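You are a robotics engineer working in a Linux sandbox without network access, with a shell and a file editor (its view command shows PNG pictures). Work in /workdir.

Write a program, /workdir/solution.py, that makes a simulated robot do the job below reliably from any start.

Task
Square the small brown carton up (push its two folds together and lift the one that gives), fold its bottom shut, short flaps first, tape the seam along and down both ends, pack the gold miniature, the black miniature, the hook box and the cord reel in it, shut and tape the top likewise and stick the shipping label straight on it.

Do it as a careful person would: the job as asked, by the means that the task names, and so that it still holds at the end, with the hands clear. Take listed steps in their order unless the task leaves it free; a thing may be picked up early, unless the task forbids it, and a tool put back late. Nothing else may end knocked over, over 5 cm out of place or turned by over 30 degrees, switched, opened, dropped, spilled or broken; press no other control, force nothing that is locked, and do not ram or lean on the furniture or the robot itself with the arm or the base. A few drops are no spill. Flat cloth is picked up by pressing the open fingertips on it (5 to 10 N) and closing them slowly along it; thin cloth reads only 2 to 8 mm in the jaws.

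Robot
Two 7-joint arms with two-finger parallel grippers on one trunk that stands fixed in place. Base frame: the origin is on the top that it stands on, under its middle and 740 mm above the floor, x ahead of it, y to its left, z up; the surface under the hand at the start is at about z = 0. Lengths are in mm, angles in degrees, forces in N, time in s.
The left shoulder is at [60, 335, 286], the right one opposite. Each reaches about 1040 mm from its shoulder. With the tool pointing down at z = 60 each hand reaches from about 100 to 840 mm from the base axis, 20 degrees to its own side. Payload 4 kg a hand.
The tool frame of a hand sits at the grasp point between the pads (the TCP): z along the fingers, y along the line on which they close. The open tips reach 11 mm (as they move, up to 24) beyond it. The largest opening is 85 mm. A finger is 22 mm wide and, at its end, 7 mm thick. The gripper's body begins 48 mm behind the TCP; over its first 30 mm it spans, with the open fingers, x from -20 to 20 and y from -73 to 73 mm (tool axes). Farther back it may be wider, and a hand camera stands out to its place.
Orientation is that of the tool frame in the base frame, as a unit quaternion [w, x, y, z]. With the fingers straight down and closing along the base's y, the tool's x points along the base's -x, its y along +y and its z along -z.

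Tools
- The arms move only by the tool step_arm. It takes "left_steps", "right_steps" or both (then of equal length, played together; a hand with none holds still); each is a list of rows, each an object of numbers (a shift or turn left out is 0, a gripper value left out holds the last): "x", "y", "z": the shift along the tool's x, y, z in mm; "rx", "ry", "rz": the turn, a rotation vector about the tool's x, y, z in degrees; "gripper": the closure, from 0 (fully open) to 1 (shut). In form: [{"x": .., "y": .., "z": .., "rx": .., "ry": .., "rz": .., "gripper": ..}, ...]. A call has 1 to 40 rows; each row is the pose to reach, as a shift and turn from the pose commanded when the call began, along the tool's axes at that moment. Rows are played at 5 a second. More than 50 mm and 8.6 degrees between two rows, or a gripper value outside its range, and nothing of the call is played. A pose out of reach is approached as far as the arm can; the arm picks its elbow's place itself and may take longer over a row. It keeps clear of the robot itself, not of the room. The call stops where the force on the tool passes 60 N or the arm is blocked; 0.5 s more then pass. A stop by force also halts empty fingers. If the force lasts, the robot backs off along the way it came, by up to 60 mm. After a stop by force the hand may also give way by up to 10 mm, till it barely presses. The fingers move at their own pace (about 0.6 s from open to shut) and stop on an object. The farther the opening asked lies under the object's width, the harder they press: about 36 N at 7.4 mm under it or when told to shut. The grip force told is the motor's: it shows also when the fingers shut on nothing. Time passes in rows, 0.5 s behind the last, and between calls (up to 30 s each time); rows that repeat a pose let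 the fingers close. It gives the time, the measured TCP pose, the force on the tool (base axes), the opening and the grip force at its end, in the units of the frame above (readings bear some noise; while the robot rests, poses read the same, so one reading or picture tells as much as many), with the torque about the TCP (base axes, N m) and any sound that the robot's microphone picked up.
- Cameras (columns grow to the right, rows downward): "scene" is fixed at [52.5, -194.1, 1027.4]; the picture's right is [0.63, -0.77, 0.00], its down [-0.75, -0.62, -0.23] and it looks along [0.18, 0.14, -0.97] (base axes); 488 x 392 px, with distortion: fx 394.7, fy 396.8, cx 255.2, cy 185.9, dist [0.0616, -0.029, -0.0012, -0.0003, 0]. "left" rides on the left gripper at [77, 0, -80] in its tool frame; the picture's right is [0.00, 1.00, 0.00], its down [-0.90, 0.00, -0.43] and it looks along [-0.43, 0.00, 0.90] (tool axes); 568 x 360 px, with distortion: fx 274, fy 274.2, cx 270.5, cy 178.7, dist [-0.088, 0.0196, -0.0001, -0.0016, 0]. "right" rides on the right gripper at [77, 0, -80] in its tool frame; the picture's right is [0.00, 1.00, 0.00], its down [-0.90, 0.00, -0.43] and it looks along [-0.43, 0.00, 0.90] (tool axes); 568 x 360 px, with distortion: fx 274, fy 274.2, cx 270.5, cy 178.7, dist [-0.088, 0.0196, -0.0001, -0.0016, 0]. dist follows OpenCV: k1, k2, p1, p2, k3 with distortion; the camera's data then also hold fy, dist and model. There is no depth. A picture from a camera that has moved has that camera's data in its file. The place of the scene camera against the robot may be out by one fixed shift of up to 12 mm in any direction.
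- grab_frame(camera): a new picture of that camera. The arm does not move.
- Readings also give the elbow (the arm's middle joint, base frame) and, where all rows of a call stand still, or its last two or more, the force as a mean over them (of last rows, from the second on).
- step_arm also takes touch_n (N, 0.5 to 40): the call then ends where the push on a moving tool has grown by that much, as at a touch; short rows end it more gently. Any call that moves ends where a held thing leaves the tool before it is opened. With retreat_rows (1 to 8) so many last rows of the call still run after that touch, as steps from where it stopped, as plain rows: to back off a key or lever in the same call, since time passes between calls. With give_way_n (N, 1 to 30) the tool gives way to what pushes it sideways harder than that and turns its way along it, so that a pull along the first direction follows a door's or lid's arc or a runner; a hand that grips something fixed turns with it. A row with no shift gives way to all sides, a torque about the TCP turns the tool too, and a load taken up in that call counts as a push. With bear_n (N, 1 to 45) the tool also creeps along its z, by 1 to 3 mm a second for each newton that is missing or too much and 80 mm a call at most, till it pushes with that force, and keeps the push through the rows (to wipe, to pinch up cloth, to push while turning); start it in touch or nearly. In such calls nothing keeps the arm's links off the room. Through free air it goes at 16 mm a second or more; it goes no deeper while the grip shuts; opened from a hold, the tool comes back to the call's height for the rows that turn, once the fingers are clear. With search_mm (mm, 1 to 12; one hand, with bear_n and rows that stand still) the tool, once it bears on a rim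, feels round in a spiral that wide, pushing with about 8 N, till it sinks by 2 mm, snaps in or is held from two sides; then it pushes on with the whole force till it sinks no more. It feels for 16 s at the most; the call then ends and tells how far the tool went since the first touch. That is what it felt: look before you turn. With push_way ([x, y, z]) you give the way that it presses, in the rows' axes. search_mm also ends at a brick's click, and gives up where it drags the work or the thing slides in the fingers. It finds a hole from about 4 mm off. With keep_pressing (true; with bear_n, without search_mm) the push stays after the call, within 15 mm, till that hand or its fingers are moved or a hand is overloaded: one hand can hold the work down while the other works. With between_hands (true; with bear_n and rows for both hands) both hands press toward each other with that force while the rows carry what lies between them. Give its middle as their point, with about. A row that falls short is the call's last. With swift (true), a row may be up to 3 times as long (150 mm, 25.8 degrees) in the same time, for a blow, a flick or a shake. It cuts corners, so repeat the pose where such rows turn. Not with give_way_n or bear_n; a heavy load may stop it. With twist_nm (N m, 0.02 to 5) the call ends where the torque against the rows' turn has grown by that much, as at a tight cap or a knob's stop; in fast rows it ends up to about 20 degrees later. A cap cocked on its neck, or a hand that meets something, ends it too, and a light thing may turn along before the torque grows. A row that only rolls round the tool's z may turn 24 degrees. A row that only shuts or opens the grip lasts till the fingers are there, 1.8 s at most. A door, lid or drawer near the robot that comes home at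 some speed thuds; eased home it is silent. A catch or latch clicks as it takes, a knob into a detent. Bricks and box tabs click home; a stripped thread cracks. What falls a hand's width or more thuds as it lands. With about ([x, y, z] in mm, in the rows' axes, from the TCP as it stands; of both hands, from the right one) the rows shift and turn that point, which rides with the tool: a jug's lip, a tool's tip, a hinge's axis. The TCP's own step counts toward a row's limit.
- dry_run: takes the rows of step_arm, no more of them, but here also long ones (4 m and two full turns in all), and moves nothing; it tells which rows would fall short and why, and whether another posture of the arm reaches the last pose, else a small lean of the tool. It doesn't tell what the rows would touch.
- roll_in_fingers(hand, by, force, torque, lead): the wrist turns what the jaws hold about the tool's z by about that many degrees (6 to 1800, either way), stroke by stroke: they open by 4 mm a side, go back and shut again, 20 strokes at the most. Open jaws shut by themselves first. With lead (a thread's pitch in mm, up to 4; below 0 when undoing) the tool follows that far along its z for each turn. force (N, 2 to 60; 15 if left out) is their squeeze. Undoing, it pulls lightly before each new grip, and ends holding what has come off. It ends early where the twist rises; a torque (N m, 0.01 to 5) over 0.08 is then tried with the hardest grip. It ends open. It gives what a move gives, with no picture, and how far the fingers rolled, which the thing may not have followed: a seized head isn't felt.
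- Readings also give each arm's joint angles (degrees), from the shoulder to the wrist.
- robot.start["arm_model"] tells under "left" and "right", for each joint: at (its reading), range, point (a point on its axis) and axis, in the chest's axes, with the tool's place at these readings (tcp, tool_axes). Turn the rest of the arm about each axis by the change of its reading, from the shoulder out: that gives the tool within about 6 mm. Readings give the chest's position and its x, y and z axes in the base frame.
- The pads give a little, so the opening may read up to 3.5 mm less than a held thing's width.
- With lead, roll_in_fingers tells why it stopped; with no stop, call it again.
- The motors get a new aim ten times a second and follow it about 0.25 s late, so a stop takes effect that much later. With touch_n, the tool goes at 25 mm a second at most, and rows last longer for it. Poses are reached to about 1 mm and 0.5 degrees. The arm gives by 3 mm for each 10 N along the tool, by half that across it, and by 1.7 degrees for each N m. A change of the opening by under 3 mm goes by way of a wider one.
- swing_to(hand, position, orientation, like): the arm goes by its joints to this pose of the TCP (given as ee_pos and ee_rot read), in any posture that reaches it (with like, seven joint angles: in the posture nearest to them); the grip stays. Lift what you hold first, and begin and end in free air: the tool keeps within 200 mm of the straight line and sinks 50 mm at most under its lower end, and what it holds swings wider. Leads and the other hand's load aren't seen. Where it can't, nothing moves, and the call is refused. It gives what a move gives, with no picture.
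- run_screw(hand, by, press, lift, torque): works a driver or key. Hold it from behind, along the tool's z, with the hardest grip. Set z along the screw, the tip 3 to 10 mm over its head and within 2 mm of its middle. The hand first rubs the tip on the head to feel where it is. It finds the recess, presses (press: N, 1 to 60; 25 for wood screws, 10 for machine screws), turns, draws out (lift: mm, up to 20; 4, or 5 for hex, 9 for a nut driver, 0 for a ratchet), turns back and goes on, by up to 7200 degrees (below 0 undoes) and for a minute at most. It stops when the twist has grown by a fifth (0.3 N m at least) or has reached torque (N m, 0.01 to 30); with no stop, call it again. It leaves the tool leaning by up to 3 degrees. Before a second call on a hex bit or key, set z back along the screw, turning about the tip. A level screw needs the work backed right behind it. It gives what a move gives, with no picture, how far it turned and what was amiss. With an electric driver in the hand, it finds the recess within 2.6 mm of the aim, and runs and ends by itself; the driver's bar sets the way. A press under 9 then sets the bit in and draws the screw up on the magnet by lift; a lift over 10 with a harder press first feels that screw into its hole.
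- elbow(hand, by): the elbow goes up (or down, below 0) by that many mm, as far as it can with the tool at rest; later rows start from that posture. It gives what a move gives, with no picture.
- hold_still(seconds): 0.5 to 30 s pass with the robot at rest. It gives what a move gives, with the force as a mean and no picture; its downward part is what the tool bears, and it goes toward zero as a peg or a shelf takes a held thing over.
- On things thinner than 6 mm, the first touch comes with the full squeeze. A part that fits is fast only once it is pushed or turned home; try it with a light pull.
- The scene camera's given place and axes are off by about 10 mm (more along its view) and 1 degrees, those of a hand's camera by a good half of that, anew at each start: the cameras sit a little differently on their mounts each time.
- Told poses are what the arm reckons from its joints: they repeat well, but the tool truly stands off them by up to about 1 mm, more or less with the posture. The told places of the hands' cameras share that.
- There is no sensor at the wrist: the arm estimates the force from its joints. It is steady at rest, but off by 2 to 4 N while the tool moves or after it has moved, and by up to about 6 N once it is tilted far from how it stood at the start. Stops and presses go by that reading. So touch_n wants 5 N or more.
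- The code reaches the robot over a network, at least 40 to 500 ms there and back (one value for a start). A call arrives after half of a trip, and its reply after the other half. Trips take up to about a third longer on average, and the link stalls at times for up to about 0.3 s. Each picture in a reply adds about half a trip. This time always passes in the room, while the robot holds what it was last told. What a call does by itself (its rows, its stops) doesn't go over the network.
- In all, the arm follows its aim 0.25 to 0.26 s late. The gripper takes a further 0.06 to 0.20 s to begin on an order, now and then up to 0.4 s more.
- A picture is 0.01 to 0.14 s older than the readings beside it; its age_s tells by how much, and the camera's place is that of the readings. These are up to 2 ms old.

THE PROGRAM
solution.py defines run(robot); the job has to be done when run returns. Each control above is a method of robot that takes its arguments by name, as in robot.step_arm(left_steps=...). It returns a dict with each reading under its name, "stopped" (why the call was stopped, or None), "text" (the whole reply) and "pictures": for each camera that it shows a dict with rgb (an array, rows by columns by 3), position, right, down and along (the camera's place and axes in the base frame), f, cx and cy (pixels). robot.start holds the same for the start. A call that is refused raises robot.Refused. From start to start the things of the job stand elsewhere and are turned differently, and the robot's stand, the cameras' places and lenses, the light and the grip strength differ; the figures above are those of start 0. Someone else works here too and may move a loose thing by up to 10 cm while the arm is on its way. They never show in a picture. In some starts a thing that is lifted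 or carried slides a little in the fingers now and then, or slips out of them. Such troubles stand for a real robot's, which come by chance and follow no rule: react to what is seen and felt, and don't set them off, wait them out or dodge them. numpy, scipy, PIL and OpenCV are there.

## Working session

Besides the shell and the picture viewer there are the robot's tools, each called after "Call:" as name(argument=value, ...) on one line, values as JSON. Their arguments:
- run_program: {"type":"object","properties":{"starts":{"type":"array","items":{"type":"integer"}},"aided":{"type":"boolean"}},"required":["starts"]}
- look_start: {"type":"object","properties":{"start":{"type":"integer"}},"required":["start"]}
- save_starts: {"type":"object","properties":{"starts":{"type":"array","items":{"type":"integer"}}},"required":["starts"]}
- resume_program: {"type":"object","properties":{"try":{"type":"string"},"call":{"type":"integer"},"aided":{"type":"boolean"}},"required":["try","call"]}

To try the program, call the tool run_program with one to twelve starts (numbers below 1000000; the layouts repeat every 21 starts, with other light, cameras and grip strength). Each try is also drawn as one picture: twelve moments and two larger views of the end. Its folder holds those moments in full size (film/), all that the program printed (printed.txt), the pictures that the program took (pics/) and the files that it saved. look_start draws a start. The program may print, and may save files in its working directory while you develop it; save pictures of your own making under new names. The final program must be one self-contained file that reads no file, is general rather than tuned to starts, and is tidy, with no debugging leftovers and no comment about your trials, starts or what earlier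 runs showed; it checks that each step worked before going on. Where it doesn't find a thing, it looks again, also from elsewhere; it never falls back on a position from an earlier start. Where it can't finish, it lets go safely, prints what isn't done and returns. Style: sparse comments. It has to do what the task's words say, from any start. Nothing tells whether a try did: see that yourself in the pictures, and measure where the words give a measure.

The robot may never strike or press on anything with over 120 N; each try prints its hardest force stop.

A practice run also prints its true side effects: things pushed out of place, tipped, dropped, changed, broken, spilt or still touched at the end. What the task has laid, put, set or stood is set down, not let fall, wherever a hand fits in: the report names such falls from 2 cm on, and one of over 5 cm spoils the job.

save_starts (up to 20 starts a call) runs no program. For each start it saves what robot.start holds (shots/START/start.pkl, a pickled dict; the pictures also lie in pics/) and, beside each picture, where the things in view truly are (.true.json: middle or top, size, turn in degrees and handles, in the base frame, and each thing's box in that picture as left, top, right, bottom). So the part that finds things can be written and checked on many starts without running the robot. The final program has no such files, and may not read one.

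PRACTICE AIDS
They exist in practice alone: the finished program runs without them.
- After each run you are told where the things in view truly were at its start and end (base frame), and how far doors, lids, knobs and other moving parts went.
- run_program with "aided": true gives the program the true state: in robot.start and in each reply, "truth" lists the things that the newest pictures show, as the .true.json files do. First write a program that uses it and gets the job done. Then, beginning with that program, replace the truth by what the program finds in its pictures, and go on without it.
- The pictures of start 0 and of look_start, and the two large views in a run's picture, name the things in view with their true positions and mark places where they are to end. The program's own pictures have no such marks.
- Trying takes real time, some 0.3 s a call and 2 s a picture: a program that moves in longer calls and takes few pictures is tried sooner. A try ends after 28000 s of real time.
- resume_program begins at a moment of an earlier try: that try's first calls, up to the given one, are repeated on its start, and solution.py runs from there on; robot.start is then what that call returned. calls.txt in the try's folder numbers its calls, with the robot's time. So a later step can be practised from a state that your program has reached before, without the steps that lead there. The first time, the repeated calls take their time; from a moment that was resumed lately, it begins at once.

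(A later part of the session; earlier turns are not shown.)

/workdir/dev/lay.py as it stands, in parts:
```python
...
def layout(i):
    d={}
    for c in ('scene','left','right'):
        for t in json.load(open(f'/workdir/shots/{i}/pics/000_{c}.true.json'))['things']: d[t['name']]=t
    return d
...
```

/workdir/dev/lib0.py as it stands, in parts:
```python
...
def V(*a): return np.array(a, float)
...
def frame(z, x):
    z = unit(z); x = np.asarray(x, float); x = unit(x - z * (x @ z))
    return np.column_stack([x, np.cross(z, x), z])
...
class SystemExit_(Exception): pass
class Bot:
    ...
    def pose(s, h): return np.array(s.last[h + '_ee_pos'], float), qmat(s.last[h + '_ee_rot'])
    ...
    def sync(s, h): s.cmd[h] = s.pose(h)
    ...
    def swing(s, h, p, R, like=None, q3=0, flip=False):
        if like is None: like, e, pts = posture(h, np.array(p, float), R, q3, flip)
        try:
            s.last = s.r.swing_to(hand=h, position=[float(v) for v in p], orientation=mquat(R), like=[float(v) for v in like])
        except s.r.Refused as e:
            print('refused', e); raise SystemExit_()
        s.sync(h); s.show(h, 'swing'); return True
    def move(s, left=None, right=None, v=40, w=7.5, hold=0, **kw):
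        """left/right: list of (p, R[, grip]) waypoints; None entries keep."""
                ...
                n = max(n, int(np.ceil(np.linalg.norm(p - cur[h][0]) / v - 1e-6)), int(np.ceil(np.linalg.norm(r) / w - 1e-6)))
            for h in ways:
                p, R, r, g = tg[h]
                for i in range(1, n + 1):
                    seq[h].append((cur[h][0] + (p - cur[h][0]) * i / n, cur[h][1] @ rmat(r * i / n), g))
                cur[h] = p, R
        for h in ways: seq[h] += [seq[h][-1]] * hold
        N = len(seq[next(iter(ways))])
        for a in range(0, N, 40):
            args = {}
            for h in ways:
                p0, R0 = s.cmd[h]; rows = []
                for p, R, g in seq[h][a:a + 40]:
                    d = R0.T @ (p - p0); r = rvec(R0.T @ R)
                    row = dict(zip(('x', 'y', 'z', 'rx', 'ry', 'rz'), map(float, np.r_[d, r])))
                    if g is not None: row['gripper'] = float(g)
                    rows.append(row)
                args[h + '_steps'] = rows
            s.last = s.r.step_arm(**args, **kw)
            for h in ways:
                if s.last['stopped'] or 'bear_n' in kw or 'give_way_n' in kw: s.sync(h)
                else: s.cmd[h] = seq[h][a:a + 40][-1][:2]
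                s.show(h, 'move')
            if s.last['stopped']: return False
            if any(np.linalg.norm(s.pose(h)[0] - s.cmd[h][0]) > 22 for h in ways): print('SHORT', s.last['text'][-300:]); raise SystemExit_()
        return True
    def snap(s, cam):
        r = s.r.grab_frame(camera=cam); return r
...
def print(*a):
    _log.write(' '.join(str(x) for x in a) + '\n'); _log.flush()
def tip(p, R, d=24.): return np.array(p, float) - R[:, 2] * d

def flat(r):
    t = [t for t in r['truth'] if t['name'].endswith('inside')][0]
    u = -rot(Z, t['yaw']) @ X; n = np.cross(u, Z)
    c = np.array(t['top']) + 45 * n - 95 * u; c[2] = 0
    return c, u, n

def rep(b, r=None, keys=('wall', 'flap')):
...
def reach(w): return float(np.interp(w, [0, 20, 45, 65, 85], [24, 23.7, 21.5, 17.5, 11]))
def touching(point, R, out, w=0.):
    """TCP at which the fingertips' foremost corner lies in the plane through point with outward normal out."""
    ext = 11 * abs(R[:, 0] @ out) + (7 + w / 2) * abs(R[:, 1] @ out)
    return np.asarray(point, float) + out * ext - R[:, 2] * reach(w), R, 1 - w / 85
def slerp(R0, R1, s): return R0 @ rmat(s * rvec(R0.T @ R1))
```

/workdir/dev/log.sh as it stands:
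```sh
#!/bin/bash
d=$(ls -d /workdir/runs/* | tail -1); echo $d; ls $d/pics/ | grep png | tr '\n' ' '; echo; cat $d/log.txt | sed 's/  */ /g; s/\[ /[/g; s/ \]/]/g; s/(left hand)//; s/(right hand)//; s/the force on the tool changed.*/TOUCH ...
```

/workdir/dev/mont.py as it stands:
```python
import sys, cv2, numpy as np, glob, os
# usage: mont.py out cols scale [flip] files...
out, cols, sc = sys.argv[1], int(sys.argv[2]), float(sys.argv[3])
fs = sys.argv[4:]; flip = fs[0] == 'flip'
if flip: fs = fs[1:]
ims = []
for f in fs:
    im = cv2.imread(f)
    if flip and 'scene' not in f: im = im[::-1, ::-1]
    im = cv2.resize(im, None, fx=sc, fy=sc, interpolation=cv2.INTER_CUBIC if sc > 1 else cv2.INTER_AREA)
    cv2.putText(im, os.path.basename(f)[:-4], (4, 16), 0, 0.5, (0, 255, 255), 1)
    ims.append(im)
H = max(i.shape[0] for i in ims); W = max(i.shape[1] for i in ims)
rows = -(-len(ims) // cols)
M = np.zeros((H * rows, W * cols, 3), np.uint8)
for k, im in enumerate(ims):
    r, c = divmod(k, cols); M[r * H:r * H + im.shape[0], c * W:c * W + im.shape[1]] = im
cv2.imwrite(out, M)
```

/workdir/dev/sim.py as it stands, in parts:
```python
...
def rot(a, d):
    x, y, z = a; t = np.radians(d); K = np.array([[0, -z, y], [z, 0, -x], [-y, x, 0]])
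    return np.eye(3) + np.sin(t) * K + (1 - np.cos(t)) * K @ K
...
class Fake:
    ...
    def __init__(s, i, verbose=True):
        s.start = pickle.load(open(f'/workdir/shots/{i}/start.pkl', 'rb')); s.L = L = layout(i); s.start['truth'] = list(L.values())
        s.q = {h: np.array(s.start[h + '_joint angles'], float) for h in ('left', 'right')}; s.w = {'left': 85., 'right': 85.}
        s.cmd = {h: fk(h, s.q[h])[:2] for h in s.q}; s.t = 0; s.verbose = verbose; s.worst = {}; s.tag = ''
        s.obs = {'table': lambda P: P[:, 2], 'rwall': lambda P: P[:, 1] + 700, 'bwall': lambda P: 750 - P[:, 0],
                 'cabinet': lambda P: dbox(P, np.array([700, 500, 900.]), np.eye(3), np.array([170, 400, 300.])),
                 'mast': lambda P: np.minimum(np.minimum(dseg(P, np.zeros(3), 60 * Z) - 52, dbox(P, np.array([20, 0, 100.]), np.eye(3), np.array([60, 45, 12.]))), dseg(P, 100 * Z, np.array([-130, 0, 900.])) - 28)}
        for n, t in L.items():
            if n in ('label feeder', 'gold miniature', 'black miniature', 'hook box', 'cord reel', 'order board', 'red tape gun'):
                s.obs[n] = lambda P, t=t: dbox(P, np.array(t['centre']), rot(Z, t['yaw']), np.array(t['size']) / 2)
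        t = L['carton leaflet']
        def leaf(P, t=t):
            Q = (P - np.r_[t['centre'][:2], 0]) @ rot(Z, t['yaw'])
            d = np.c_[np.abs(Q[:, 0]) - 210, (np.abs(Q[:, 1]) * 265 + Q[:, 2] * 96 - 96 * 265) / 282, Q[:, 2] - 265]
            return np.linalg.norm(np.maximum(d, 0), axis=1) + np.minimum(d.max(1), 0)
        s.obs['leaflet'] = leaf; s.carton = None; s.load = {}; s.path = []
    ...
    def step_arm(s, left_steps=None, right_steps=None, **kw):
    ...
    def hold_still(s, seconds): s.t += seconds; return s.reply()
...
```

```bash
cd /workdir; python3 - <<'EOF'
import re
s=open('dev/sim.py').read()
s=s.replace("s.L = L = layout(i); s.start","s.L = L = layout(i); L.setdefault('red tape gun', dict(name='red tape gun', centre=[130, -481, 29], size=[307, 125, 58], yaw=5)); s.start")
open('dev/sim.py','w').write(s)
EOF
cat > dev/j1.py <<'EOF'
SIM = globals().get('SIM', False)
def tag(b, t):
    print('==', t)
    if SIM: b.r.tag = t
def tube(b, c, u, w, half=(95, 110, 145)):
    if SIM: b.r.carton = None if c is None else (c, np.column_stack([u, np.cross(w, u), w]), V(*half))
def drag(b):
    tag(b, 'drag')
    c, u, n = flat(b.r.start)
    def hands(c, u, n, gl, gr):
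        RL = frame(-0.4 * n - Z, -u + 0.8 * n); RR = frame(-0.68 * n - Z, -u)
        return touching(c + u * (205 + gl) + 40 * n + 7 * Z, RL, u), (tip(c - u * (205 + 11 + gr) + 45 * n + 6 * Z, RR), RR, 1)
    up = lambda t, d: (t[0] + d * Z,) + t[1:]
    L, R = hands(c, u, n, 12, 10)
    b.swing('left', *up(L, 130)[:2]); b.swing('right', *up(R, 130)[:2])
    b.move(left=(None, None, 1), right=(None, None, 1), hold=2)
    b.move(left=L, right=R, v=25)
    L, R = hands(c, u, n, -3.5, -3.5)
    b.move(left=L, right=R, v=5, hold=2)
    u1 = rot(Z, -27) @ Y; n1 = np.cross(u1, Z); c1 = V(102, -345, 0) + 205 * u1
    W = []
    for s in np.linspace(0, 1, 16)[1:]:
        uu = rot(Z, -27 * s) @ Y
        W.append(hands(c + (c1 - c) * s, uu, np.cross(uu, Z), -3.5, -3.5))
    b.move(left=[w[0] for w in W], right=[w[1] for w in W], hold=2)
    L, R = hands(c1, u1, n1, 15, 0)
    b.move(left=[L, up(L, 80)], right=R)
    if SIM: return c1, u1, n1
    r = b.snap('scene'); rep(b, r); return flat(r)
def square(b, c, u, n):
    tag(b, 'square')
    A = c + 205 * u + 20 * n
    RL = frame(-0.3 * u - Z, n)
    off = RL @ V(0, np.sign(RL[:, 1] @ u) * 22.5, 21)
    b.move(left=[(A + 15 * u + 80 * Z - off, RL, 0.47), (A + 15 * u + 12 * Z - off, RL)])
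    b.move(left=(A + 15 * u - (-3 if SIM else 10) * Z - off, RL), touch_n=6, v=2)
    p = A - off; p[2] = b.pose('left')[0][2] + 1
    b.move(left=(p + 15 * u, RL))
    b.move(left=(p - (0 if SIM else 15) * u, RL), touch_n=8, v=2)
    pl, RL = b.cmd['left']; pr, RR = b.cmd['right']
    C0 = pr + 24 * RR[:, 2] + 11 * u
    R1 = frame(-(0.62 * n - 0.42 * u + 0.66 * Z), -u)
    def pos(th):
        t = np.radians(th)
        F = np.interp(th, [0, 4, 10, 18, 33, 50, 70, 84], [22, 22, 15, 10, 7, 4, 2, 0]) / 1.2
        k = np.interp(th, [45, 84], [0, 1]); R = slerp(RR, R1, k)
        t1 = min(t, np.radians(84))
        P = C0 + u * (F / 2 + 220 * (1 - np.cos(t1))) + Z * 8 * k
        dz = np.interp(th, [20, 70], [0, 3])
        return (pl - F / 2 * u + (220 * np.sin(t) - dz) * Z + 220 * (np.cos(t) - np.cos(t1)) * u, RL), (P - R @ V(-11, 0, 24), R)
    b.move(left=pos(0)[0], right=pos(0)[1], hold=2, v=3)
    w = [pos(t) for t in np.arange(2, 85, 2)]
    b.move(left=[x[0] for x in w], right=[x[1] for x in w], hold=2); rep(b)
    c = c + (205 - 220 * np.cos(np.radians(84)) - 95) * u
    p = b.cmd['right'][0]
    b.move(right=[(p - 25 * u + 30 * Z, R1), (p - 50 * u + 250 * Z, R1)])
    tag(b, 'overbend')
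    b.move(left=[pos(t)[0] for t in np.arange(87, 129, 3)], hold=2); rep(b)
    b.move(left=[pos(t)[0] for t in np.arange(126, 89, -3)], hold=2); rep(b)
    if not SIM: rep(b, b.snap('scene'))
    return c
def upend(b, c, u, n):
    tag(b, 'grasp')
    pl, RL = b.cmd['left']; R1 = b.cmd['right'][1]
    s = np.sign(RL[:, 1] @ u); off = V(0, s * 22.5, 21.5); t0 = pl + RL @ off
    c = c + ((t0 - c) @ u - 97) * u; H = 165; hw = 97
    tube(b, c + 113 * Z, u, n)
    b.move(right=[touching(c - (hw + 25) * u + H * Z, R1, -u)])
    b.move(right=[touching(c - (hw + 1) * u + H * Z, R1, -u)], v=8)
    RH = frame(-u, n); RH2 = frame(-u + 0.1 * Z, n); W = []
    for k in np.linspace(0, 1, 11)[1:]:
        R = slerp(RL, RH2, k); W.append((t0 - R @ off - Z * 8 * k, R))
    W.append(touching(c + hw * u + H * Z, RH2, u, 45)); W.append(touching(c + hw * u + H * Z, RH, u, 60))
    b.move(left=W, v=15, hold=2); rep(b)
    def hands(c, a, g, lift=0):
        Q = rot(u, a); P = c + Q @ ((H - 113) * Z)
        return touching(P + g * u, Q @ RH, u, 60), touching(P - g * u, R1, -u)
    L, R = hands(c + 113 * Z, 0, hw - 4)
    b.move(left=L, right=R, v=4, hold=2); rep(b)
    if not SIM: rep(b, b.snap('scene'))
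    tag(b, 'turn'); tube(b, None, u, n)
    sg = np.sign((rot(u, 90) @ -n)[2]); W = []
    for a in [0] + list(np.arange(5, 91, 5)):
        t = np.radians(a); W.append(hands(c + (113 * np.cos(t) + 146 * np.sin(t) + 14) * Z, sg * a, hw - 4))
    b.move(left=[w[0] for w in W], right=[w[1] for w in W], hold=2); rep(b)
    if not SIM: rep(b, b.snap('scene'))
    tube(b, c + 146 * Z, u, Z)
    L, R = hands(c + 145 * Z, sg * 90, hw - 4)
    b.move(left=L, right=R, v=4, hold=2); rep(b)
    return c
def job(robot, b):
    c, u, n = drag(b)
    c = square(b, c, u, n)
    c = upend(b, c, u, n)
    L, R = b.cmd['left'], b.cmd['right']
    b.move(left=(L[0] + 30 * u, L[1]), right=(R[0] - 30 * u, R[1]), v=6, hold=3)
    if not SIM: rep(b, b.snap('scene'))
EOF
cat dev/lib0.py dev/j1.py > solution.py; python3 dev/sim.py solution.py 8
```

```text
   8.1 drag swing l[50,19,0,120,-20,57,16]
  20.3 drag swing r[-12,19,0,131,8,64,-83]
  21.6 drag  l[50,19,0,120,-20,57,16] r[-12,19,0,131,8,64,-83]
  23.5 drag  l[48,38,-4,126,-27,33,28] r[-11,42,2,136,10,36,-88] r.finger/red tape gun=11 r.knuckle/red tape gun=-4
  25.4 drag  l[49,38,-4,124,-27,34,26] r[-9,42,1,136,9,35,-89] r.knuckle/red tape gun=-1
  29.5 drag  l[45,51,0,88,-8,62,41] r[-26,42,2,139,-1,33,-88] r.knuckle/red tape gun=-20
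  30.8 drag  l[43,43,1,87,-7,72,41] r[-27,42,2,139,-1,33,-88] r.knuckle/red tape gun=-23
  33.5 square  l[39,37,-1,120,-40,24,24]
  35.2 square  l[38,38,-2,121,-41,23,25]
  36.1 square  l[38,38,-2,121,-41,23,25]
  38.4 square  l[41,38,-2,120,-41,23,23]
  40.3 square  l[42,38,-2,119,-41,23,22] r[-26,42,1,139,-2,33,-88] r.knuckle/red tape gun=-21
  49.0 square  l[51,14,11,105,-22,59,-2] r[-33,54,-21,134,-25,33,-85] r.body/label feeder=5 r.knuckle/red tape gun=-15 r.camera/red tape gun=10 r.knuckle/label feeder=20
  50.5 square  l[51,14,11,105,-22,59,-2] r[-34,56,-23,134,-27,32,-84] r.body/label feeder=1
  52.6 square  r[-47,11,-24,124,-24,87,-94] r.knuckle/label feeder=13
  56.5 overbend  l[66,25,7,98,-22,51,-20]
  60.2 overbend  l[53,15,10,104,-22,59,-6]
  61.5 grasp  r[-42,23,-25,139,-27,60,-90]
  62.8 grasp  r[-38,23,-27,139,-30,58,-92]
  69.1 grasp  l[6,63,1,118,-69,90,91]
  70.6 grasp  l[7,63,0,119,-69,90,91] r[-38,23,-28,138,-31,58,-93]
  75.5 turn  l[15,64,9,109,-75,99,-5] r[-37,28,-26,130,-27,61,-95]
  77.4 turn  l[15,66,9,109,-75,99,-3] r[-37,31,-26,131,-27,58,-94]
  79.7 turn  l[12,66,10,107,-72,101,-4] r[-41,30,-24,131,-24,60,-91]
```

```bash
cd /workdir; sed -i 's/0.62 \* n - 0.42 \* u + 0.66 \* Z/0.56 * n - 0.40 * u + 0.72 * Z/; s/, 84\]/, 80]/g; s/np.radians(84)/np.radians(80)/g; s/np.arange(2, 85, 2)/np.arange(2, 81, 2)/; s/np.arange(87, 129, 3)/np.arange(84, 127, 3)/; s/np.arange(126, 89, -3)/np.arange(123, 89, -3)/' dev/j1.py; cat dev/lib0.py dev/j1.py > solution.py; python3 dev/sim.py solution.py 8 | tail -12
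```

```text
  49.0 square  l[51,14,11,105,-22,59,-2] r[-36,52,-24,138,-27,27,-82] r.knuckle/red tape gun=-15 r.camera/red tape gun=11 r.knuckle/label feeder=10
  50.1 square  l[51,14,11,105,-22,59,-2] r[-36,52,-24,138,-27,27,-82] r.knuckle/label feeder=10
  52.2 square  r[-50,6,-23,125,-22,87,-90]
  56.3 overbend  l[68,26,7,96,-22,51,-22]
  59.8 overbend  l[55,15,10,103,-22,58,-8]
  61.1 grasp  r[-45,17,-26,141,-25,60,-87] r.self=17
  62.4 grasp  r[-41,17,-28,140,-29,58,-90]
  68.7 grasp  l[8,63,-1,119,-71,89,92]
  70.2 grasp  l[8,63,-1,120,-71,89,92] r[-40,17,-29,140,-30,58,-91]
  75.1 turn  l[16,64,7,110,-76,97,-5] r[-40,23,-27,132,-26,60,-94]
  77.0 turn  l[16,66,7,109,-76,97,-3] r[-39,25,-27,133,-26,56,-93]
  79.3 turn  l[13,66,8,108,-73,99,-4] r[-44,25,-25,134,-22,59,-89]
```

Call:
run_program(starts=[8], aided=true)

```text
start 8: the program ran to its end; ended at 78 s after 29 calls; force stops 0; side effects: parcel is still touched; parcel back is still touched; picture: runs/019_start8/film.png
truly, at the start (base frame, mm): gold miniature middle [143.0, 219.0, 51.0], turned 89.0 degrees; small brown carton inside top [70.0, -71.0, 99.0], turned -90.0 degrees; black miniature middle [208.0, 217.0, 51.0], turned 89.0 degrees; hook box middle [356.0, 213.0, 24.0], turned 89.0 degrees; cord reel middle [277.0, 215.0, 30.0], turned 89.0 degrees; shipping label middle [339.0, -346.0, 75.0], turned -90.0 degrees; carton leaflet middle [540.0, -166.0, 133.0], turned -90.0 degrees; label feeder middle [365.0, -346.0, 38.0], turned -90.0 degrees; small brown carton front top flap middle [214.0, -71.0, 2.0], turned to 0.0 degrees (shut 90.0, open 0.0); small brown carton left top flap middle [210.0, -56.0, 9.0], turned to 0.0 degrees (shut 90.0, open 0.0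); small brown carton back top flap middle [214.0, -261.0, 12.0], turned to 0.0 degrees (shut 90.0, open 0.0); order board middle [253.0, 216.0, 6.0], turned 89.0 degrees; blue team shirt middle [654.0, 221.0, 31.0], its own corners (two of the hem, then the upper outer ends) [[686.0, 232.0, 9.0], [660.0, 239.0, 1.0], [596.0, 307.0, 1.0], [681.0, 121.0, 2.0]], the middle of its top edge [610.0, 204.0, 2.0], 21% lying open; small brown carton left wall middle [115.0, -56.0, 9.0], turned to 2.0 degrees (shut 90.0, open 0.0); small brown carton back wall middle [115.0, -261.0, 12.0], turned to 178.0 degrees (shut 90.0, open 0.0)
truly, at the end (base frame, mm): small brown carton middle [246.0, -18.0, 146.0], turned 160.0 degrees; gold miniature middle [143.0, 219.0, 51.0], turned 89.0 degrees; small brown carton inside top [212.0, -109.0, 191.0], turned 160.0 degrees; black miniature middle [208.0, 217.0, 51.0], turned 89.0 degrees; hook box middle [356.0, 213.0, 24.0], turned 89.0 degrees; cord reel middle [277.0, 215.0, 30.0], turned 89.0 degrees; shipping label middle [339.0, -346.0, 75.0], turned -90.0 degrees; small brown carton back wall middle [165.0, -194.0, 147.0], turned to 94.4 degrees (shut 90.0, open 0.0); small brown carton back bottom flap middle [165.0, -194.0, 245.0], turned to -0.0 degrees (shut 90.0, open 0.0); small brown carton front top flap middle [246.0, -18.0, 48.0], turned to 0.0 degrees (shut 90.0, open 0.0); small brown carton front bottom flap middle [246.0, -18.0, 245.0], turned to 0.0 degrees (shut 90.0, open 0.0); small brown carton left wall middle [310.0, -146.0, 147.0], turned to 85.6 degrees (shut 90.0, open 0.0); small brown carton back top flap middle [165.0, -194.0, 48.0], turned to 0.8 degrees (shut 90.0, open 0.0); small brown carton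 left bottom flap middle [310.0, -146.0, 241.0], turned to 0.1 degrees (shut 90.0, open 0.0); small brown carton left top flap middle [310.0, -146.0, 52.0], turned to 0.3 degrees (shut 90.0, open 0.0); small brown carton right wall middle [100.0, -67.0, 147.0], turned to 85.6 degrees (shut 90.0, open 0.0)
truly, parts that move: small brown carton front top flap turns from 90 (shut) to 0 (open) degrees: 0 at the start, 0 to 0.1 on the way, 0 at the end; small brown carton left top flap turns from 90 (shut) to 0 (open) degrees: 0 at the start, 0 to 0.3 on the way, 0.3 at the end; small brown carton back top flap turns from 90 (shut) to 0 (open) degrees: 0 at the start, 0 to 1 on the way, 0.8 at the end; small brown carton left wall turns from 90 (shut) to 0 (open) degrees: 2 at the start, 2 to 128.8 on the way, 85.6 at the end; small brown carton back wall turns from 90 (shut) to 0 (open) degrees: 178 at the start, 51.2 to 178 on the way, 94.4 at the end; small brown carton left bottom flap turns from 90 (shut) to 0 (open) degrees: 0 at the start, 0 to 0.1 on the way, 0.1 at the end; small brown carton front bottom flap turns from 90 (shut) to 0 (open) degrees: 0 at the start, 0 to 0 on the way, 0 at the end; small brown carton back bottom flap turns from 90 (shut) to 0 (open) degrees: 0 at the start, 0 to 0 on the way, -0 at the end
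```

```bash
cd /workdir; dev/log.sh 170 | tail -n +12
```

```text
 29.2 move l p [336. 7.8 28.] d [-0. 1.2 -1.3] F [0.1 3.3 3.1] w 0.0 q [44 51 -1 88 -7 63 40] 
 29.2 move r p [150.3 -379.2 25.3] d [-0.4 -1. -0.5] F [-2. -2.1 0.2] w 0.0 q [-25 42 3 139 -2 33 -87] 
 30.3 move l p [344.2 23.2 108.5] d [-0.2 0.1 -0.8] F [0.2 -1.2 2.] w 0.0 q [42 43 -1 87 -6 72 40] 
 30.3 move r p [149.2 -381.9 25.3] d [0.1 -0.5 -0.5] F [-0.9 0. 0.] w 0.0 q [-26 43 3 139 -2 33 -87] 
 T bW=178 in [190.0, -51.0, 99.0] -117.0 lW=2
== square
 33.0 move l p [296.7 18.7 37.] d [-0.9 1.7 -1.6] F [-2.5 -1.9 2.8] w 45.5 q [37 36 -4 122 -39 23 23] 
 35.0 move l p [296.8 17.5 28.4] d [0. 0. 0.] F [-2.6 0.1 2.9] w 45.5 q [36 38 -5 122 -39 21 24] in row 7 : TOUCH
 35.8 move l p [298.2 17.2 28.9] d [0.6 0.2 -0.5] F [-2.6 -1.8 1.] w 45.5 q [35 38 -6 122 -40 21 24] 
 39.2 move l p [287.3 -3.8 29.6] d [0. 0. 0.] F [0.7 2.6 1.2] w 45.9 q [40 38 -5 121 -40 21 21] in row 14 : TOUCH
 41.0 move l p [288. -2.8 28.9] d [4.9 9.2 -0.7] F [5.9 17.2 5.4] w 49.2 q [43 38 -2 121 -39 21 18] 
 41.0 move r p [151.8 -379.4 25.4] d [-1.5 -6.2 -0.4] F [-9.3 -17.7 0.6] w 0.0 q [-24 42 3 139 -2 33 -88] 
 49.8 move l p [288.6 -3. 246.6] d [1.3 0.8 3.3] F [-0.3 1.3 7.6] w 45.5 q [49 13 7 106 -20 58 -5] 
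 49.8 move r p [223.4 -228.1 25.5] d [-1.9 -2.2 -2.4] F [-5.7 -6.3 -0.4] w 0.0 q [-35 52 -22 138 -28 27 -81] 
 50.7 move l p [288.6 -3.1 246.3] d [1.3 0.7 3.] F [-0.2 0.9 6.9] w 45.9 q [49 13 7 106 -21 58 -5] 
 50.7 move r p [223.5 -228. 25.5] d [-1.8 -2.1 -2.4] F [-5.1 -6.3 -0.4] w 0.0 q [-35 52 -22 138 -28 27 -81] 
 T bW=96 in [185.0, -59.0, 127.0] -117.0 lW=84
 52.8 move r p [202.5 -268.9 276.] d [-0.1 1.6 -1.9] F [-1. -1.3 0.8] w 0.0 q [-46 5 -19 125 -22 87 -90] 
== overbend
 56.8 move l p [211.8 -153.2 205.2] d [0.6 -0.1 0.6] F [1.6 0.1 6.4] w 45.9 q [67 25 4 96 -19 50 -26] 
 T bW=51 in [157.0, -116.0, 32.0] 63.0 lW=129
 60.1 move l p [270.3 -37.4 247.8] d [0.3 0.4 1.2] F [-1.3 -0.6 4.6] w 45.9 q [53 14 5 104 -20 57 -11] 
 T bW=85 in [177.0, -71.0, 104.0] 63.0 lW=95
 T bW=85 body [261.0, -6.0, 113.0] yaw 63.0 tilt 95 lW=95
== grasp
 61.4 move r p [162.2 -233.3 180.3] d [-0.3 0.6 -2.] F [-1.2 -0.7 0.6] w 0.0 q [-44 16 -23 143 -25 60 -85] 
 62.6 move r p [172.8 -211.9 180.9] d [-0.6 0.6 -1.4] F [-1.3 -1.6 0.1] w 0.0 q [-40 16 -25 142 -29 58 -88] 
 68.8 move l p [267.3 2. 164.3] d [0.1 0.6 -0.7] F [-3.7 2. 5.9] w 61.4 q [7 63 -2 121 -71 87 93] 
 T bW=83 body [259.0, -8.0, 113.0] yaw 63.0 tilt 97 lW=97
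 70.1 move l p [268.7 2. 163.7] d [3.3 4.1 -1.3] F [1.6 7. 4.6] w 62.5 q [6 63 -2 121 -71 87 93] 
 70.1 move r p [173.6 -210.1 181.3] d [-2. -2.1 -1.] F [-6.7 -10.9 1.6] w 0.0 q [-39 16 -26 142 -29 58 -89] 
 T bW=84 body [261.0, -8.0, 113.0] yaw 63.0 tilt 96 lW=96
 T bW=84 body [261.0, -8.0, 113.0] yaw 63.0 tilt 96 lW=96
== turn
 75.0 move l p [314.6 -22. 158.4] d [2.9 3.7 -1.6] F [-0.7 9.6 4.6] w 63.3 q [14 64 5 112 -76 96 -3] 
 75.0 move r p [220.1 -234.1 174.9] d [-1.9 -2.5 -2.4] F [-5.4 -9.8 0.3] w 0.0 q [-39 22 -24 134 -26 60 -92] 
 T bW=96 body [250.0, -16.0, 160.0] yaw 160.0 tilt 89 in [216.0, -106.0, 206.0] 160.0 lW=84
 T bW=96 body [250.0, -16.0, 160.0] yaw 160.0 tilt 89 in [216.0, -106.0, 206.0] 160.0 lW=84 rW=84
 76.8 move l p [314.3 -21.9 144.3] d [2.6 3.8 -0.7] F [-0.5 5.3 8.2] w 62.9 q [14 66 5 111 -76 95 -2] 
 76.8 move r p [220.2 -234.1 160.3] d [-1.8 -2.5 -2.] F [-5.7 -8.9 -0.4] w 0.0 q [-38 24 -24 135 -26 57 -91] 
 T bW=96 body [249.0, -16.0, 147.0] yaw 160.0 tilt 89 in [217.0, -107.0, 193.0] 160.0 lW=84 rW=84
 77.9 move l p [314.4 -19.8 144.3] d [0. 0. 0.] F [-6.1 -1.3 4.1] w 72.5 q [14 66 5 111 -75 95 -2] in row 3 : the held thing left the tool; the comman 
 77.9 move r p [218.7 -238.1 160.4] d [0. 0. 0.] F [-1. -1. 0.8] w 0.0 q [-39 24 -23 135 -25 57 -90] in row 3 : the held thing left the tool; the comman 
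 T bW=95 body [246.0, -19.0, 146.0] yaw 160.0 tilt 90 in [213.0, -109.0, 191.0] 160.0 lW=85 rW=85
```

```bash
cd /workdir; ls runs/019_start8/pics | grep png; python3 dev/mont.py a.png 2 1.6 $(ls runs/019_start8/pics/*scene.png | tail -4)
```

```text
000_left.png
000_right.png
000_scene.png
012_scene.png
027_scene.png
033_scene.png
035_scene.png
038_scene.png
```

View /workdir/a.png

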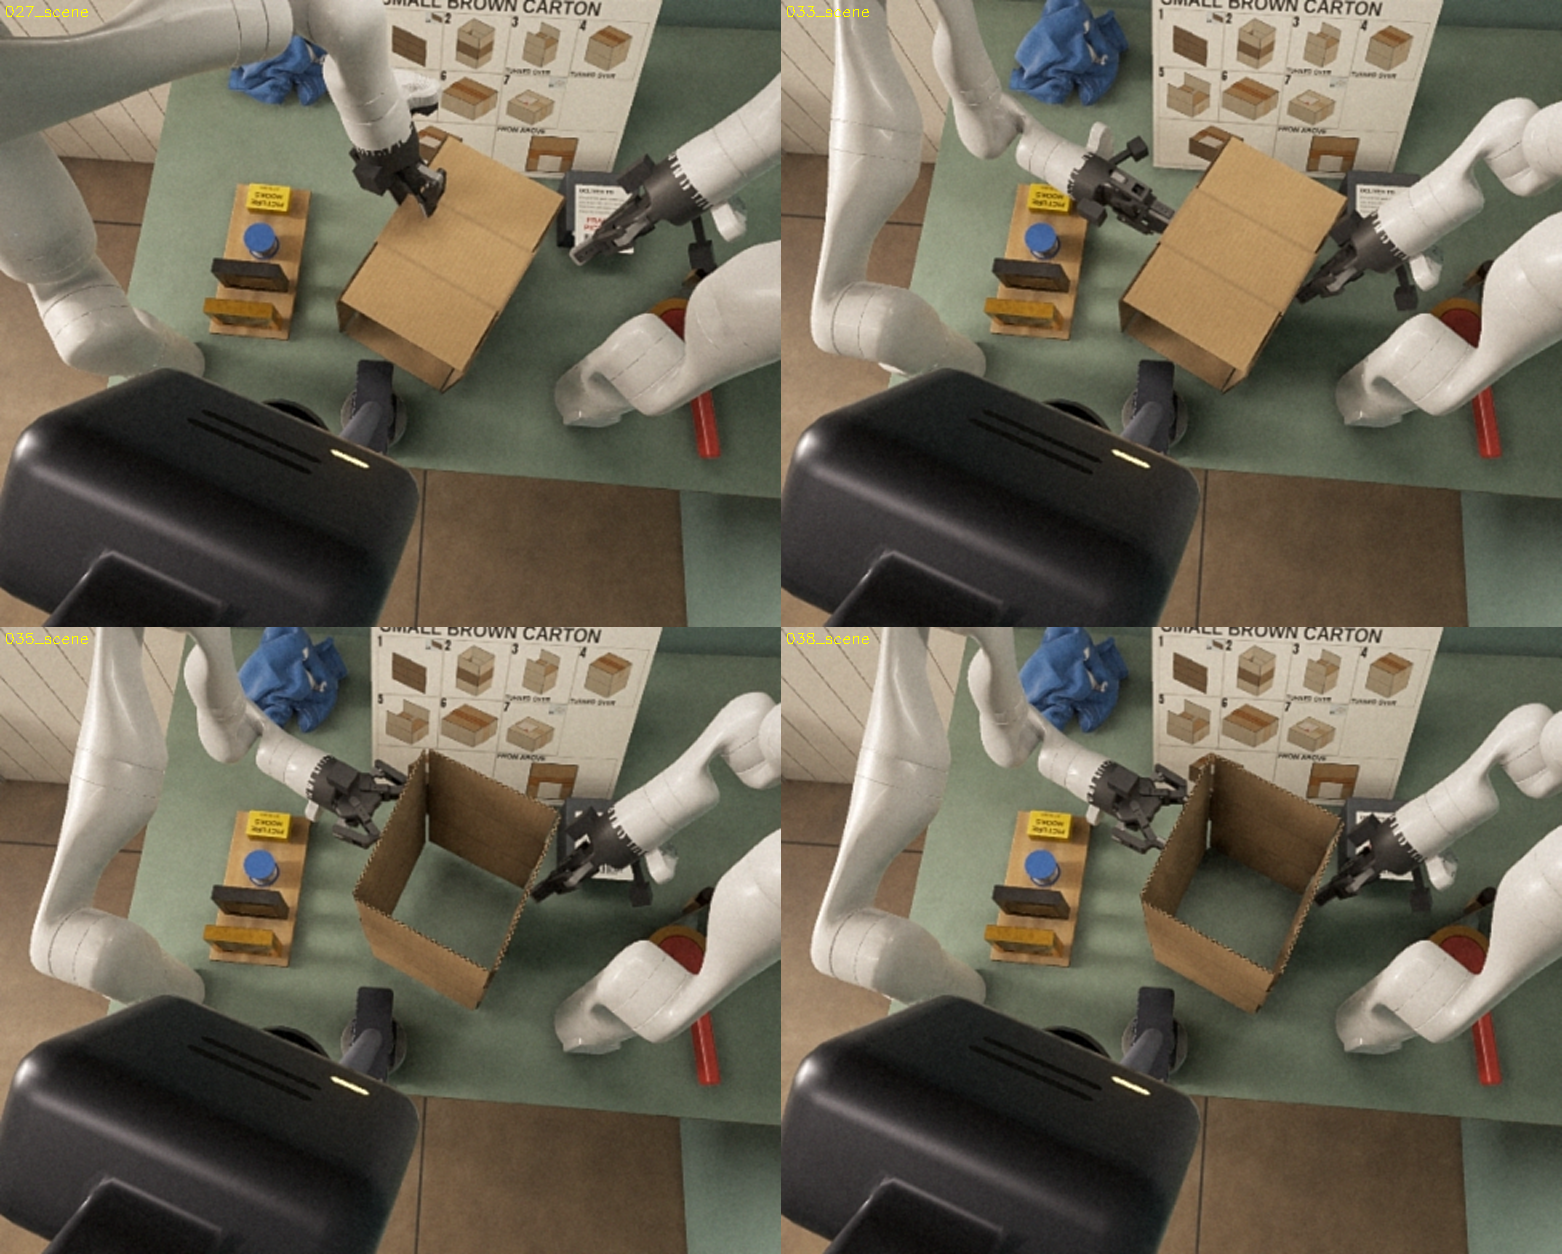

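```bash
cd /workdir; python3 - <<'EOF'
s=open('dev/lib0.py').read()
old=s[s.index('def touching'):s.index('def slerp')]
new='''def touching(point, R, out, w=0.):
    """Pose at which the fingertips' foremost edge meets a surface at point; out is the surface's normal."""
    k = np.clip(R.T @ out / 0.06, -1, 1)
    return np.asarray(point, float) - R @ V(-11 * k[0], -(7 + w / 2) * k[1], reach(w)), R, 1 - w / 85
'''
s=s.replace(old,new)
s=s.replace("""        for a in range(0, N, 40):
            args = {}""","""        for a in range(0, N, 40):
          for again in range(4):
            args = {}""").replace("""            s.last = s.r.step_arm(**args, **kw)
            for h in ways:""","""            s.last = s.r.step_arm(**args, **kw)
            if 'held thing left' in (s.last['stopped'] or '') and again < 3:
                k = int(s.last['stopped'].split()[2]); print('again', k)
                for h in ways: s.sync(h); seq[h] = seq[h][:a] + seq[h][a + k - 1:] + [seq[h][-1]] * (k - 1)
                continue
            for h in ways:""").replace("""print('SHORT', s.last['text'][-300:]); raise SystemExit_()
""","""print('SHORT', s.last['text'][-300:]); raise SystemExit_()
            break
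""")
open('dev/lib0.py','w').write(s)
s=open('dev/j1.py').read()
s=s[:s.index('def job')]
s=s.replace("return touching(c + u * (205 + gl) + 40 * n + 7 * Z, RL, u)","return touching(c + u * (205 + gl) + 40 * n + 4 * Z, RL, u)")
s=s.replace("H = 165","H = 160").replace("RH, u, 60","RH, u, 85").replace("W.append(touching(c + hw * u + H * Z, RH2, u, 45));","W.append((c + (hw + 25) * u + H * Z, RH2));").replace("hw - 4","hw - 3")
s+='''
def yaw(b, c, u, n):
    tag(b, 'yaw'); e = 47; c1 = V(240, -100, 0); turn = -np.degrees(np.arctan2(u[1], u[0]))
    RH = b.cmd['left'][1]; R1 = b.cmd['right'][1]
    RU = frame(-0.5 * u - 0.866 * Z, u)
    b.move(left=[touching(c + e * n + 94 * u + 145 * Z, slerp(RH, RU, k), u, 85) for k in np.linspace(0, 1, 11)[1:]], hold=1); rep(b)
    R2 = frame(-V(-0.42, 0.1, 0.9), -X); W = []
    for k in np.linspace(0, 1, 15)[1:]:
        Q = rot(Z, turn * k); cc = c + (c1 - c) * k + (145 + 6 * min(1, 5 * k, 5 - 5 * k)) * Z + e * Q @ n
        W.append((touching(cc + 94 * Q @ u, Q @ RU, Q @ u, 85), touching(cc - 94 * Q @ u, Q @ slerp(R1, rot(Z, -turn) @ R2, min(1, 1.5 * k)), -Q @ u)))
    tube(b, None, u, n)
    b.move(left=[w[0] for w in W], right=[w[1] for w in W], hold=2); rep(b)
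    tube(b, c1 + 146 * Z, X, Z)
    L, R = b.cmd['left'], b.cmd['right']
    b.move(left=[(L[0] + 20 * X, L[1])], right=[(R[0] - 20 * X, R[1])], v=5); rep(b)
    b.move(left=(L[0] + 30 * X + 190 * Z, L[1]), right=(R[0] - 20 * X + 190 * Z, R[1]))
    return c1
def job(robot, b):
    c, u, n = drag(b)
    c = square(b, c, u, n)
    c = upend(b, c, u, n)
    c = yaw(b, c, u, n)
    if not SIM: rep(b, b.snap('scene'))
'''
open('dev/j1.py','w').write(s)
EOF
cat dev/lib0.py dev/j1.py > solution.py; python3 dev/sim.py solution.py 8 | tail -10
```

```text
  61.1 grasp  r[-45,18,-26,142,-25,57,-86] r.self=16 r.q4=20
  62.4 grasp  r[-41,19,-28,142,-29,55,-90] r.self=20
  68.9 grasp  l[8,63,-1,119,-72,88,92]
  70.2 grasp  l[9,63,-1,120,-72,88,93] r[-40,19,-29,141,-30,55,-90]
  75.1 turn  l[16,64,6,111,-77,97,-4] r[-40,23,-27,134,-26,59,-93]
  77.0 turn  l[16,66,6,111,-77,96,-2] r[-40,26,-27,135,-26,55,-92]
  79.9 yaw  l[53,29,28,114,-56,55,-52]
  83.8 yaw  l[54,57,17,52,-34,97,-38] r[-61,-102,-13,139,-37,118,-142] r.self=-20 r.q4=2 r.elbow/mast=6 r.forearm/mast=-13 r.q6=16
  85.3 yaw  l[52,60,17,46,-34,99,-38] r[-58,-103,-12,138,-34,121,-144] l.camera/leaflet=10 r.forearm/mast=-9 r.self=-13 r.q6=13
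  87.0 yaw  l[45,64,15,-1,-45,135,-62] r[-58,-77,-8,113,-29,120,-144] l.q6=-1 l.short=15 r.forearm/mast=-16 r.self=-16 r.q6=14
```

```bash
cd /workdir; python3 - <<'EOF'
s=open('dev/j1.py').read()
s=s[:s.index('def yaw')]
s+='''
def yaw(b, c, u, n):
    tag(b, 'yaw'); c1 = V(240, -100, 0); turn = -np.degrees(np.arctan2(u[1], u[0]))
    L, R = b.cmd['left'], b.cmd['right']
    b.move(left=[(L[0] + 20 * u, L[1])], right=[(R[0] - 20 * u, R[1])], v=5); rep(b)
    def hands(c, Q, z, g): return (c + 95 * Q @ u + z * Z, Q @ frame(-Z, n), g), (c - 95 * Q @ u + z * Z, Q @ frame(-Z, -n), g)
    A = hands(c, np.eye(3), 345, 0.2)
    b.move(left=[(L[0] + 30 * u + 80 * Z, frame(-u - Z, u)), (c + 130 * u + 345 * Z, frame(-Z - 0.2 * u, u)), A[0]],
           right=[(R[0] - 20 * u + 100 * Z, R[1]), (c - 130 * u + 345 * Z, frame(-Z - 0.2 * n, -u)), A[1]])
    if not SIM: rep(b, b.snap('scene'))
    b.move(*hands(c, np.eye(3), 280, 0.2), v=25)
    b.move(*hands(c, np.eye(3), 280, 1), hold=3); rep(b)
    W = []; tube(b, None, u, n)
    for k in np.linspace(0, 1, 15)[1:]:
        W.append(hands(c + (c1 - c) * k, rot(Z, turn * k), 280 + 6 * min(1, 7 * k, 7 - 7 * k), 1))
    b.move(left=[w[0] for w in W], right=[w[1] for w in W], hold=2); rep(b)
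    tube(b, c1 + 146 * Z, X, Z)
    b.move(*hands(c1, rot(Z, turn), 280, 0.5), hold=2); rep(b)
    b.move(*hands(c1, rot(Z, turn), 345, 0.5), v=25)
    return c1
def shorts(b, c, H):
    tag(b, 'shorts')
    def hand(s, a, r=70, gap=0):
        t = np.radians(a); o = s * Y; out = o * np.cos(t) + Z * np.sin(t)
        P = c + 110 * o + H * Z + r * (Z * np.cos(t) - o * np.sin(t)) + (2 + gap) * out
        lean = np.interp(a, [90, 135], [25, 12])
        R = frame(-Z - np.tan(np.radians(lean)) * o, o)
        return P - R @ V(-11 if a < 115 else 11, 0, 24), R, 1
    up = lambda t, d: (t[0] + d * Z,) + t[1:]
    b.move(left=[up(hand(1, 0, gap=25), 60), hand(1, 0, gap=15)], right=[up(hand(-1, 0, gap=25), 60), hand(-1, 0, gap=15)])
    tube(b, None, X, Z)
    for a0, a1 in ((0, 45), (45, 90), (90, 135)):
        A = np.arange(a0, a1 + 1, 5)
        b.move(left=[hand(1, a) for a in A], right=[hand(-1, a) for a in A], v=8, hold=2)
        if not SIM: rep(b, b.snap('scene'))
        if a1 == 90:
            A = np.arange(90, 30, -10); b.move(left=[hand(1, a) for a in A], right=[hand(-1, a) for a in A], hold=4); rep(b)
            b.move(left=[hand(1, a) for a in A[::-1]], right=[hand(-1, a) for a in A[::-1]])
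    A = np.arange(135, 60, -5)
    b.move(left=[hand(1, a) for a in A], right=[hand(-1, a) for a in A]); rep(b)
    b.move(left=up(hand(1, 60), 90), right=up(hand(-1, 60), 90))
def job(robot, b):
    c, u, n = drag(b)
    c = square(b, c, u, n)
    c = upend(b, c, u, n)
    c = yaw(b, c, u, n)
    shorts(b, c, 192)
    b.last = robot.hold_still(seconds=10)
    if not SIM: rep(b, b.snap('scene'))
'''
open('dev/j1.py','w').write(s)
EOF
cat dev/lib0.py dev/j1.py > solution.py; python3 dev/sim.py solution.py 8 | tail -16
```

```text
  77.0 turn  l[16,66,6,111,-77,96,-2] r[-40,26,-27,135,-26,55,-92]
  78.5 yaw  l[14,66,7,109,-75,98,-3] r[-43,25,-26,135,-24,56,-90]
  84.0 yaw  l[68,13,13,85,-3,82,-29] r[-73,-53,-34,112,-29,113,-168] r.elbow/mast=-61
  85.3 yaw  l[68,15,12,95,-3,71,-28] r[-73,-58,-38,123,-32,106,-166] l.knuckle/carton=16 r.elbow/mast=-66 r.knuckle/carton=16
  86.8 yaw  l[68,15,12,95,-3,71,-28] r[-73,-58,-38,123,-32,106,-166] l.knuckle/carton=9 r.elbow/mast=-65 r.knuckle/carton=9
  90.7 yaw  l[58,29,1,73,0,78,33] r[-88,-80,-20,117,-30,138,-209] r.elbow/mast=-61 r.self=-11 r.q7=-17 r.upper/mast=-45
  92.0 yaw  l[58,29,1,73,0,78,33] r[-88,-80,-20,117,-30,138,-209] l.knuckle/carton=11 r.upper/mast=7 r.knuckle/carton=11 r.self=-15 r.q7=-17
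  93.3 yaw  l[58,28,1,63,0,89,33] r[-88,-72,-18,107,-28,141,-210] r.upper/mast=11 r.self=-12 r.q7=-18
  99.2 shorts  l[57,-7,15,124,-23,48,-118] r[-22,-13,-5,129,-26,74,-63] r.upper/mast=-50 r.self=9 r.q7=-14 r.elbow/mast=-67
 102.5 shorts  l[61,2,11,120,-25,41,-123] r[-18,-13,-17,132,-32,65,-74]
 105.6 shorts  l[61,9,9,123,-32,32,-117] r[-15,-7,-24,138,-37,50,-74]
 108.3 shorts  l[61,1,12,120,-25,42,-123] r[-18,-13,-17,131,-32,66,-74]
 110.2 shorts  l[61,9,9,123,-32,32,-117] r[-15,-7,-24,138,-37,50,-74]
 113.7 shorts  l[71,18,14,115,-17,38,-135] r[-7,2,-38,137,-15,36,-110]
 117.4 shorts  l[61,5,10,121,-27,37,-122] r[-18,-11,-22,134,-35,59,-75]
 118.7 shorts  l[63,-2,11,108,-18,55,-134] r[-19,-18,-18,120,-31,80,-82]
```

```bash
cd /workdir; python3 - <<'EOF'
s=open('dev/j1.py').read()
a=s.index("    b.move(left=[(L[0] + 30 * u + 80 * Z"); e=s.index("    if not SIM: rep(b, b.snap('scene'))\n    b.move(*hands(c, np.eye(3), 280, 0.2)")
s=s[:a]+'''    b.move(left=[(L[0] + 50 * u + 220 * Z, frame(-u - Z, u), 0.2)], right=[(R[0] - 40 * u + 190 * Z, R[1], 0.2)])
    b.swing('left', *A[0][:2]); b.swing('right', *A[1][:2])
'''+s[e:]
s=s.replace("    b.move(left=[up(hand(1, 0, gap=25), 60), hand(1, 0, gap=15)], right=[up(hand(-1, 0, gap=25), 60), hand(-1, 0, gap=15)])",
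"""    b.swing('left', *up(hand(1, 0, gap=25), 80)[:2]); b.swing('right', *up(hand(-1, 0, gap=25), 80)[:2])
    b.move(left=hand(1, 0, gap=15), right=hand(-1, 0, gap=15), v=20)""")
open('dev/j1.py','w').write(s)
EOF
cat dev/lib0.py dev/j1.py > solution.py; python3 dev/sim.py solution.py 8 | tail -19
```

```text
  78.5 yaw  l[14,66,7,109,-75,98,-3] r[-43,25,-26,135,-24,56,-90]
  80.4 yaw  l[35,14,23,97,-49,87,-65] r[-52,-1,-24,116,-24,102,-95]
  83.9 yaw swing l[59,13,0,85,0,82,-32]
  94.8 yaw swing r[49,-17,0,113,0,84,104]
  96.1 yaw  l[58,15,0,94,0,71,-32] r[49,-15,0,124,0,71,104] l.knuckle/carton=16 r.knuckle/carton=16
  97.6 yaw  l[58,15,0,94,0,71,-32] r[49,-15,0,124,0,71,104] l.knuckle/carton=9 r.knuckle/carton=9
 101.5 yaw  l[51,29,-11,73,6,78,28] r[42,-7,-24,117,-3,69,25]
 102.8 yaw  l[51,29,-11,73,6,78,28] r[42,-7,-24,117,-3,69,25] l.knuckle/carton=11 r.knuckle/carton=11
 104.1 yaw  l[51,28,-11,63,5,90,29] r[42,-9,-22,107,-4,82,27]
 112.6 shorts swing l[38,-11,0,112,-22,65,-121]
 118.4 shorts swing r[-18,-17,0,116,-24,89,-70]
 120.1 shorts  l[39,-6,-1,123,-26,49,-115] r[-18,-13,-2,129,-26,73,-65]
 123.4 shorts  l[44,2,-6,120,-24,41,-124] r[-13,-13,-14,132,-32,64,-76]
 126.5 shorts  l[45,9,-8,123,-27,30,-122] r[-10,-6,-19,138,-36,49,-75]
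 129.2 shorts  l[43,1,-6,120,-24,42,-124] r[-13,-13,-13,131,-31,65,-75]
 131.1 shorts  l[45,9,-8,123,-27,30,-122] r[-10,-6,-19,138,-36,49,-75]
 134.6 shorts  l[58,18,-2,115,-9,37,-143] r[-2,1,-34,137,-16,37,-109]
 138.3 shorts  l[45,5,-8,120,-24,36,-125] r[-12,-11,-18,135,-34,58,-76]
 139.6 shorts  l[45,-1,-7,108,-19,55,-133] r[-14,-18,-15,120,-30,79,-84]
```

Call:
run_program(starts=[8], aided=true)

```text
start 8: the program ran to its end; ended at 149 s after 52 calls; force stops 0; side effects: none; picture: runs/020_start8/film.png
truly, at the start (base frame, mm): gold miniature middle [143.0, 219.0, 51.0], turned 89.0 degrees; small brown carton inside top [70.0, -71.0, 99.0], turned -90.0 degrees; black miniature middle [208.0, 217.0, 51.0], turned 89.0 degrees; hook box middle [356.0, 213.0, 24.0], turned 89.0 degrees; cord reel middle [277.0, 215.0, 30.0], turned 89.0 degrees; shipping label middle [339.0, -346.0, 75.0], turned -90.0 degrees; carton leaflet middle [540.0, -166.0, 133.0], turned -90.0 degrees; label feeder middle [365.0, -346.0, 38.0], turned -90.0 degrees; small brown carton front top flap middle [214.0, -71.0, 2.0], turned to 0.0 degrees (shut 90.0, open 0.0); small brown carton left top flap middle [210.0, -56.0, 9.0], turned to 0.0 degrees (shut 90.0, open 0.0); small brown carton back top flap middle [214.0, -261.0, 12.0], turned to 0.0 degrees (shut 90.0, open 0.0); order board middle [253.0, 216.0, 6.0], turned 89.0 degrees; blue team shirt middle [654.0, 221.0, 31.0], its own corners (two of the hem, then the upper outer ends) [[686.0, 232.0, 9.0], [660.0, 239.0, 1.0], [596.0, 307.0, 1.0], [681.0, 121.0, 2.0]], the middle of its top edge [610.0, 204.0, 2.0], 21% lying open; small brown carton left wall middle [115.0, -56.0, 9.0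], turned to 2.0 degrees (shut 90.0, open 0.0); small brown carton back wall middle [115.0, -261.0, 12.0], turned to 178.0 degrees (shut 90.0, open 0.0)
truly, at the end (base frame, mm): small brown carton middle [337.0, -106.0, 147.0], turned 88.0 degrees; gold miniature middle [143.0, 219.0, 51.0], turned 89.0 degrees; small brown carton inside top [241.0, -103.0, 191.0], turned 88.0 degrees; black miniature middle [208.0, 217.0, 51.0], turned 89.0 degrees; hook box middle [356.0, 213.0, 24.0], turned 89.0 degrees; cord reel middle [277.0, 215.0, 30.0], turned 89.0 degrees; shipping label middle [339.0, -346.0, 75.0], turned -90.0 degrees; small brown carton right bottom flap middle [241.0, -34.0, 208.0], turned to 71.8 degrees (shut 90.0, open 0.0); small brown carton left bottom flap middle [240.0, -166.0, 208.0], turned to 71.8 degrees (shut 90.0, open 0.0); small brown carton back bottom flap middle [143.0, -94.0, 245.0], turned to -1.4 degrees (shut 90.0, open 0.0); small brown carton front bottom flap middle [339.0, -106.0, 245.0], turned to -1.4 degrees (shut 90.0, open 0.0); small brown carton right wall middle [244.0, 12.0, 147.0], turned to 88.0 degrees (shut 90.0, open 0.0); small brown carton left wall middle [237.0, -212.0, 147.0], turned to 88.0 degrees (shut 90.0, open 0.0); small brown carton back wall middle [144.0, -94.0, 147.0], turned to 92.0 degrees (shut 90.0, open 0.0); small brown carton right top flap middle [244.0, 11.0, 52.0], turned to 0.6 degrees (shut 90.0, open 0.0); small brown carton left top flap middle [237.0, -212.0, 52.0], turned to 0.1 degrees (shut 90.0, open 0.0)
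truly, parts that move: small brown carton front top flap turns from 90 (shut) to 0 (open) degrees: 0 at the start, -0.3 to 0.6 on the way, 0.4 at the end; small brown carton left top flap turns from 90 (shut) to 0 (open) degrees: 0 at the start, 0 to 0.1 on the way, 0.1 at the end; small brown carton back top flap turns from 90 (shut) to 0 (open) degrees: 0 at the start, 0 to 1.4 on the way, 0.7 at the end; small brown carton left wall turns from 90 (shut) to 0 (open) degrees: 2 at the start, 2 to 127.1 on the way, 88 at the end; small brown carton back wall turns from 90 (shut) to 0 (open) degrees: 178 at the start, 52.9 to 178 on the way, 92 at the end; small brown carton left bottom flap turns from 90 (shut) to 0 (open) degrees: 0 at the start, 0 to 133.2 on the way, 71.8 at the end; small brown carton front bottom flap turns from 90 (shut) to 0 (open) degrees: 0 at the start, -1.5 to 1 on the way, -1.4 at the end; small brown carton back bottom flap turns from 90 (shut) to 0 (open) degrees: 0 at the start, -1.5 to 0.6 on the way, -1.4 at the end
```

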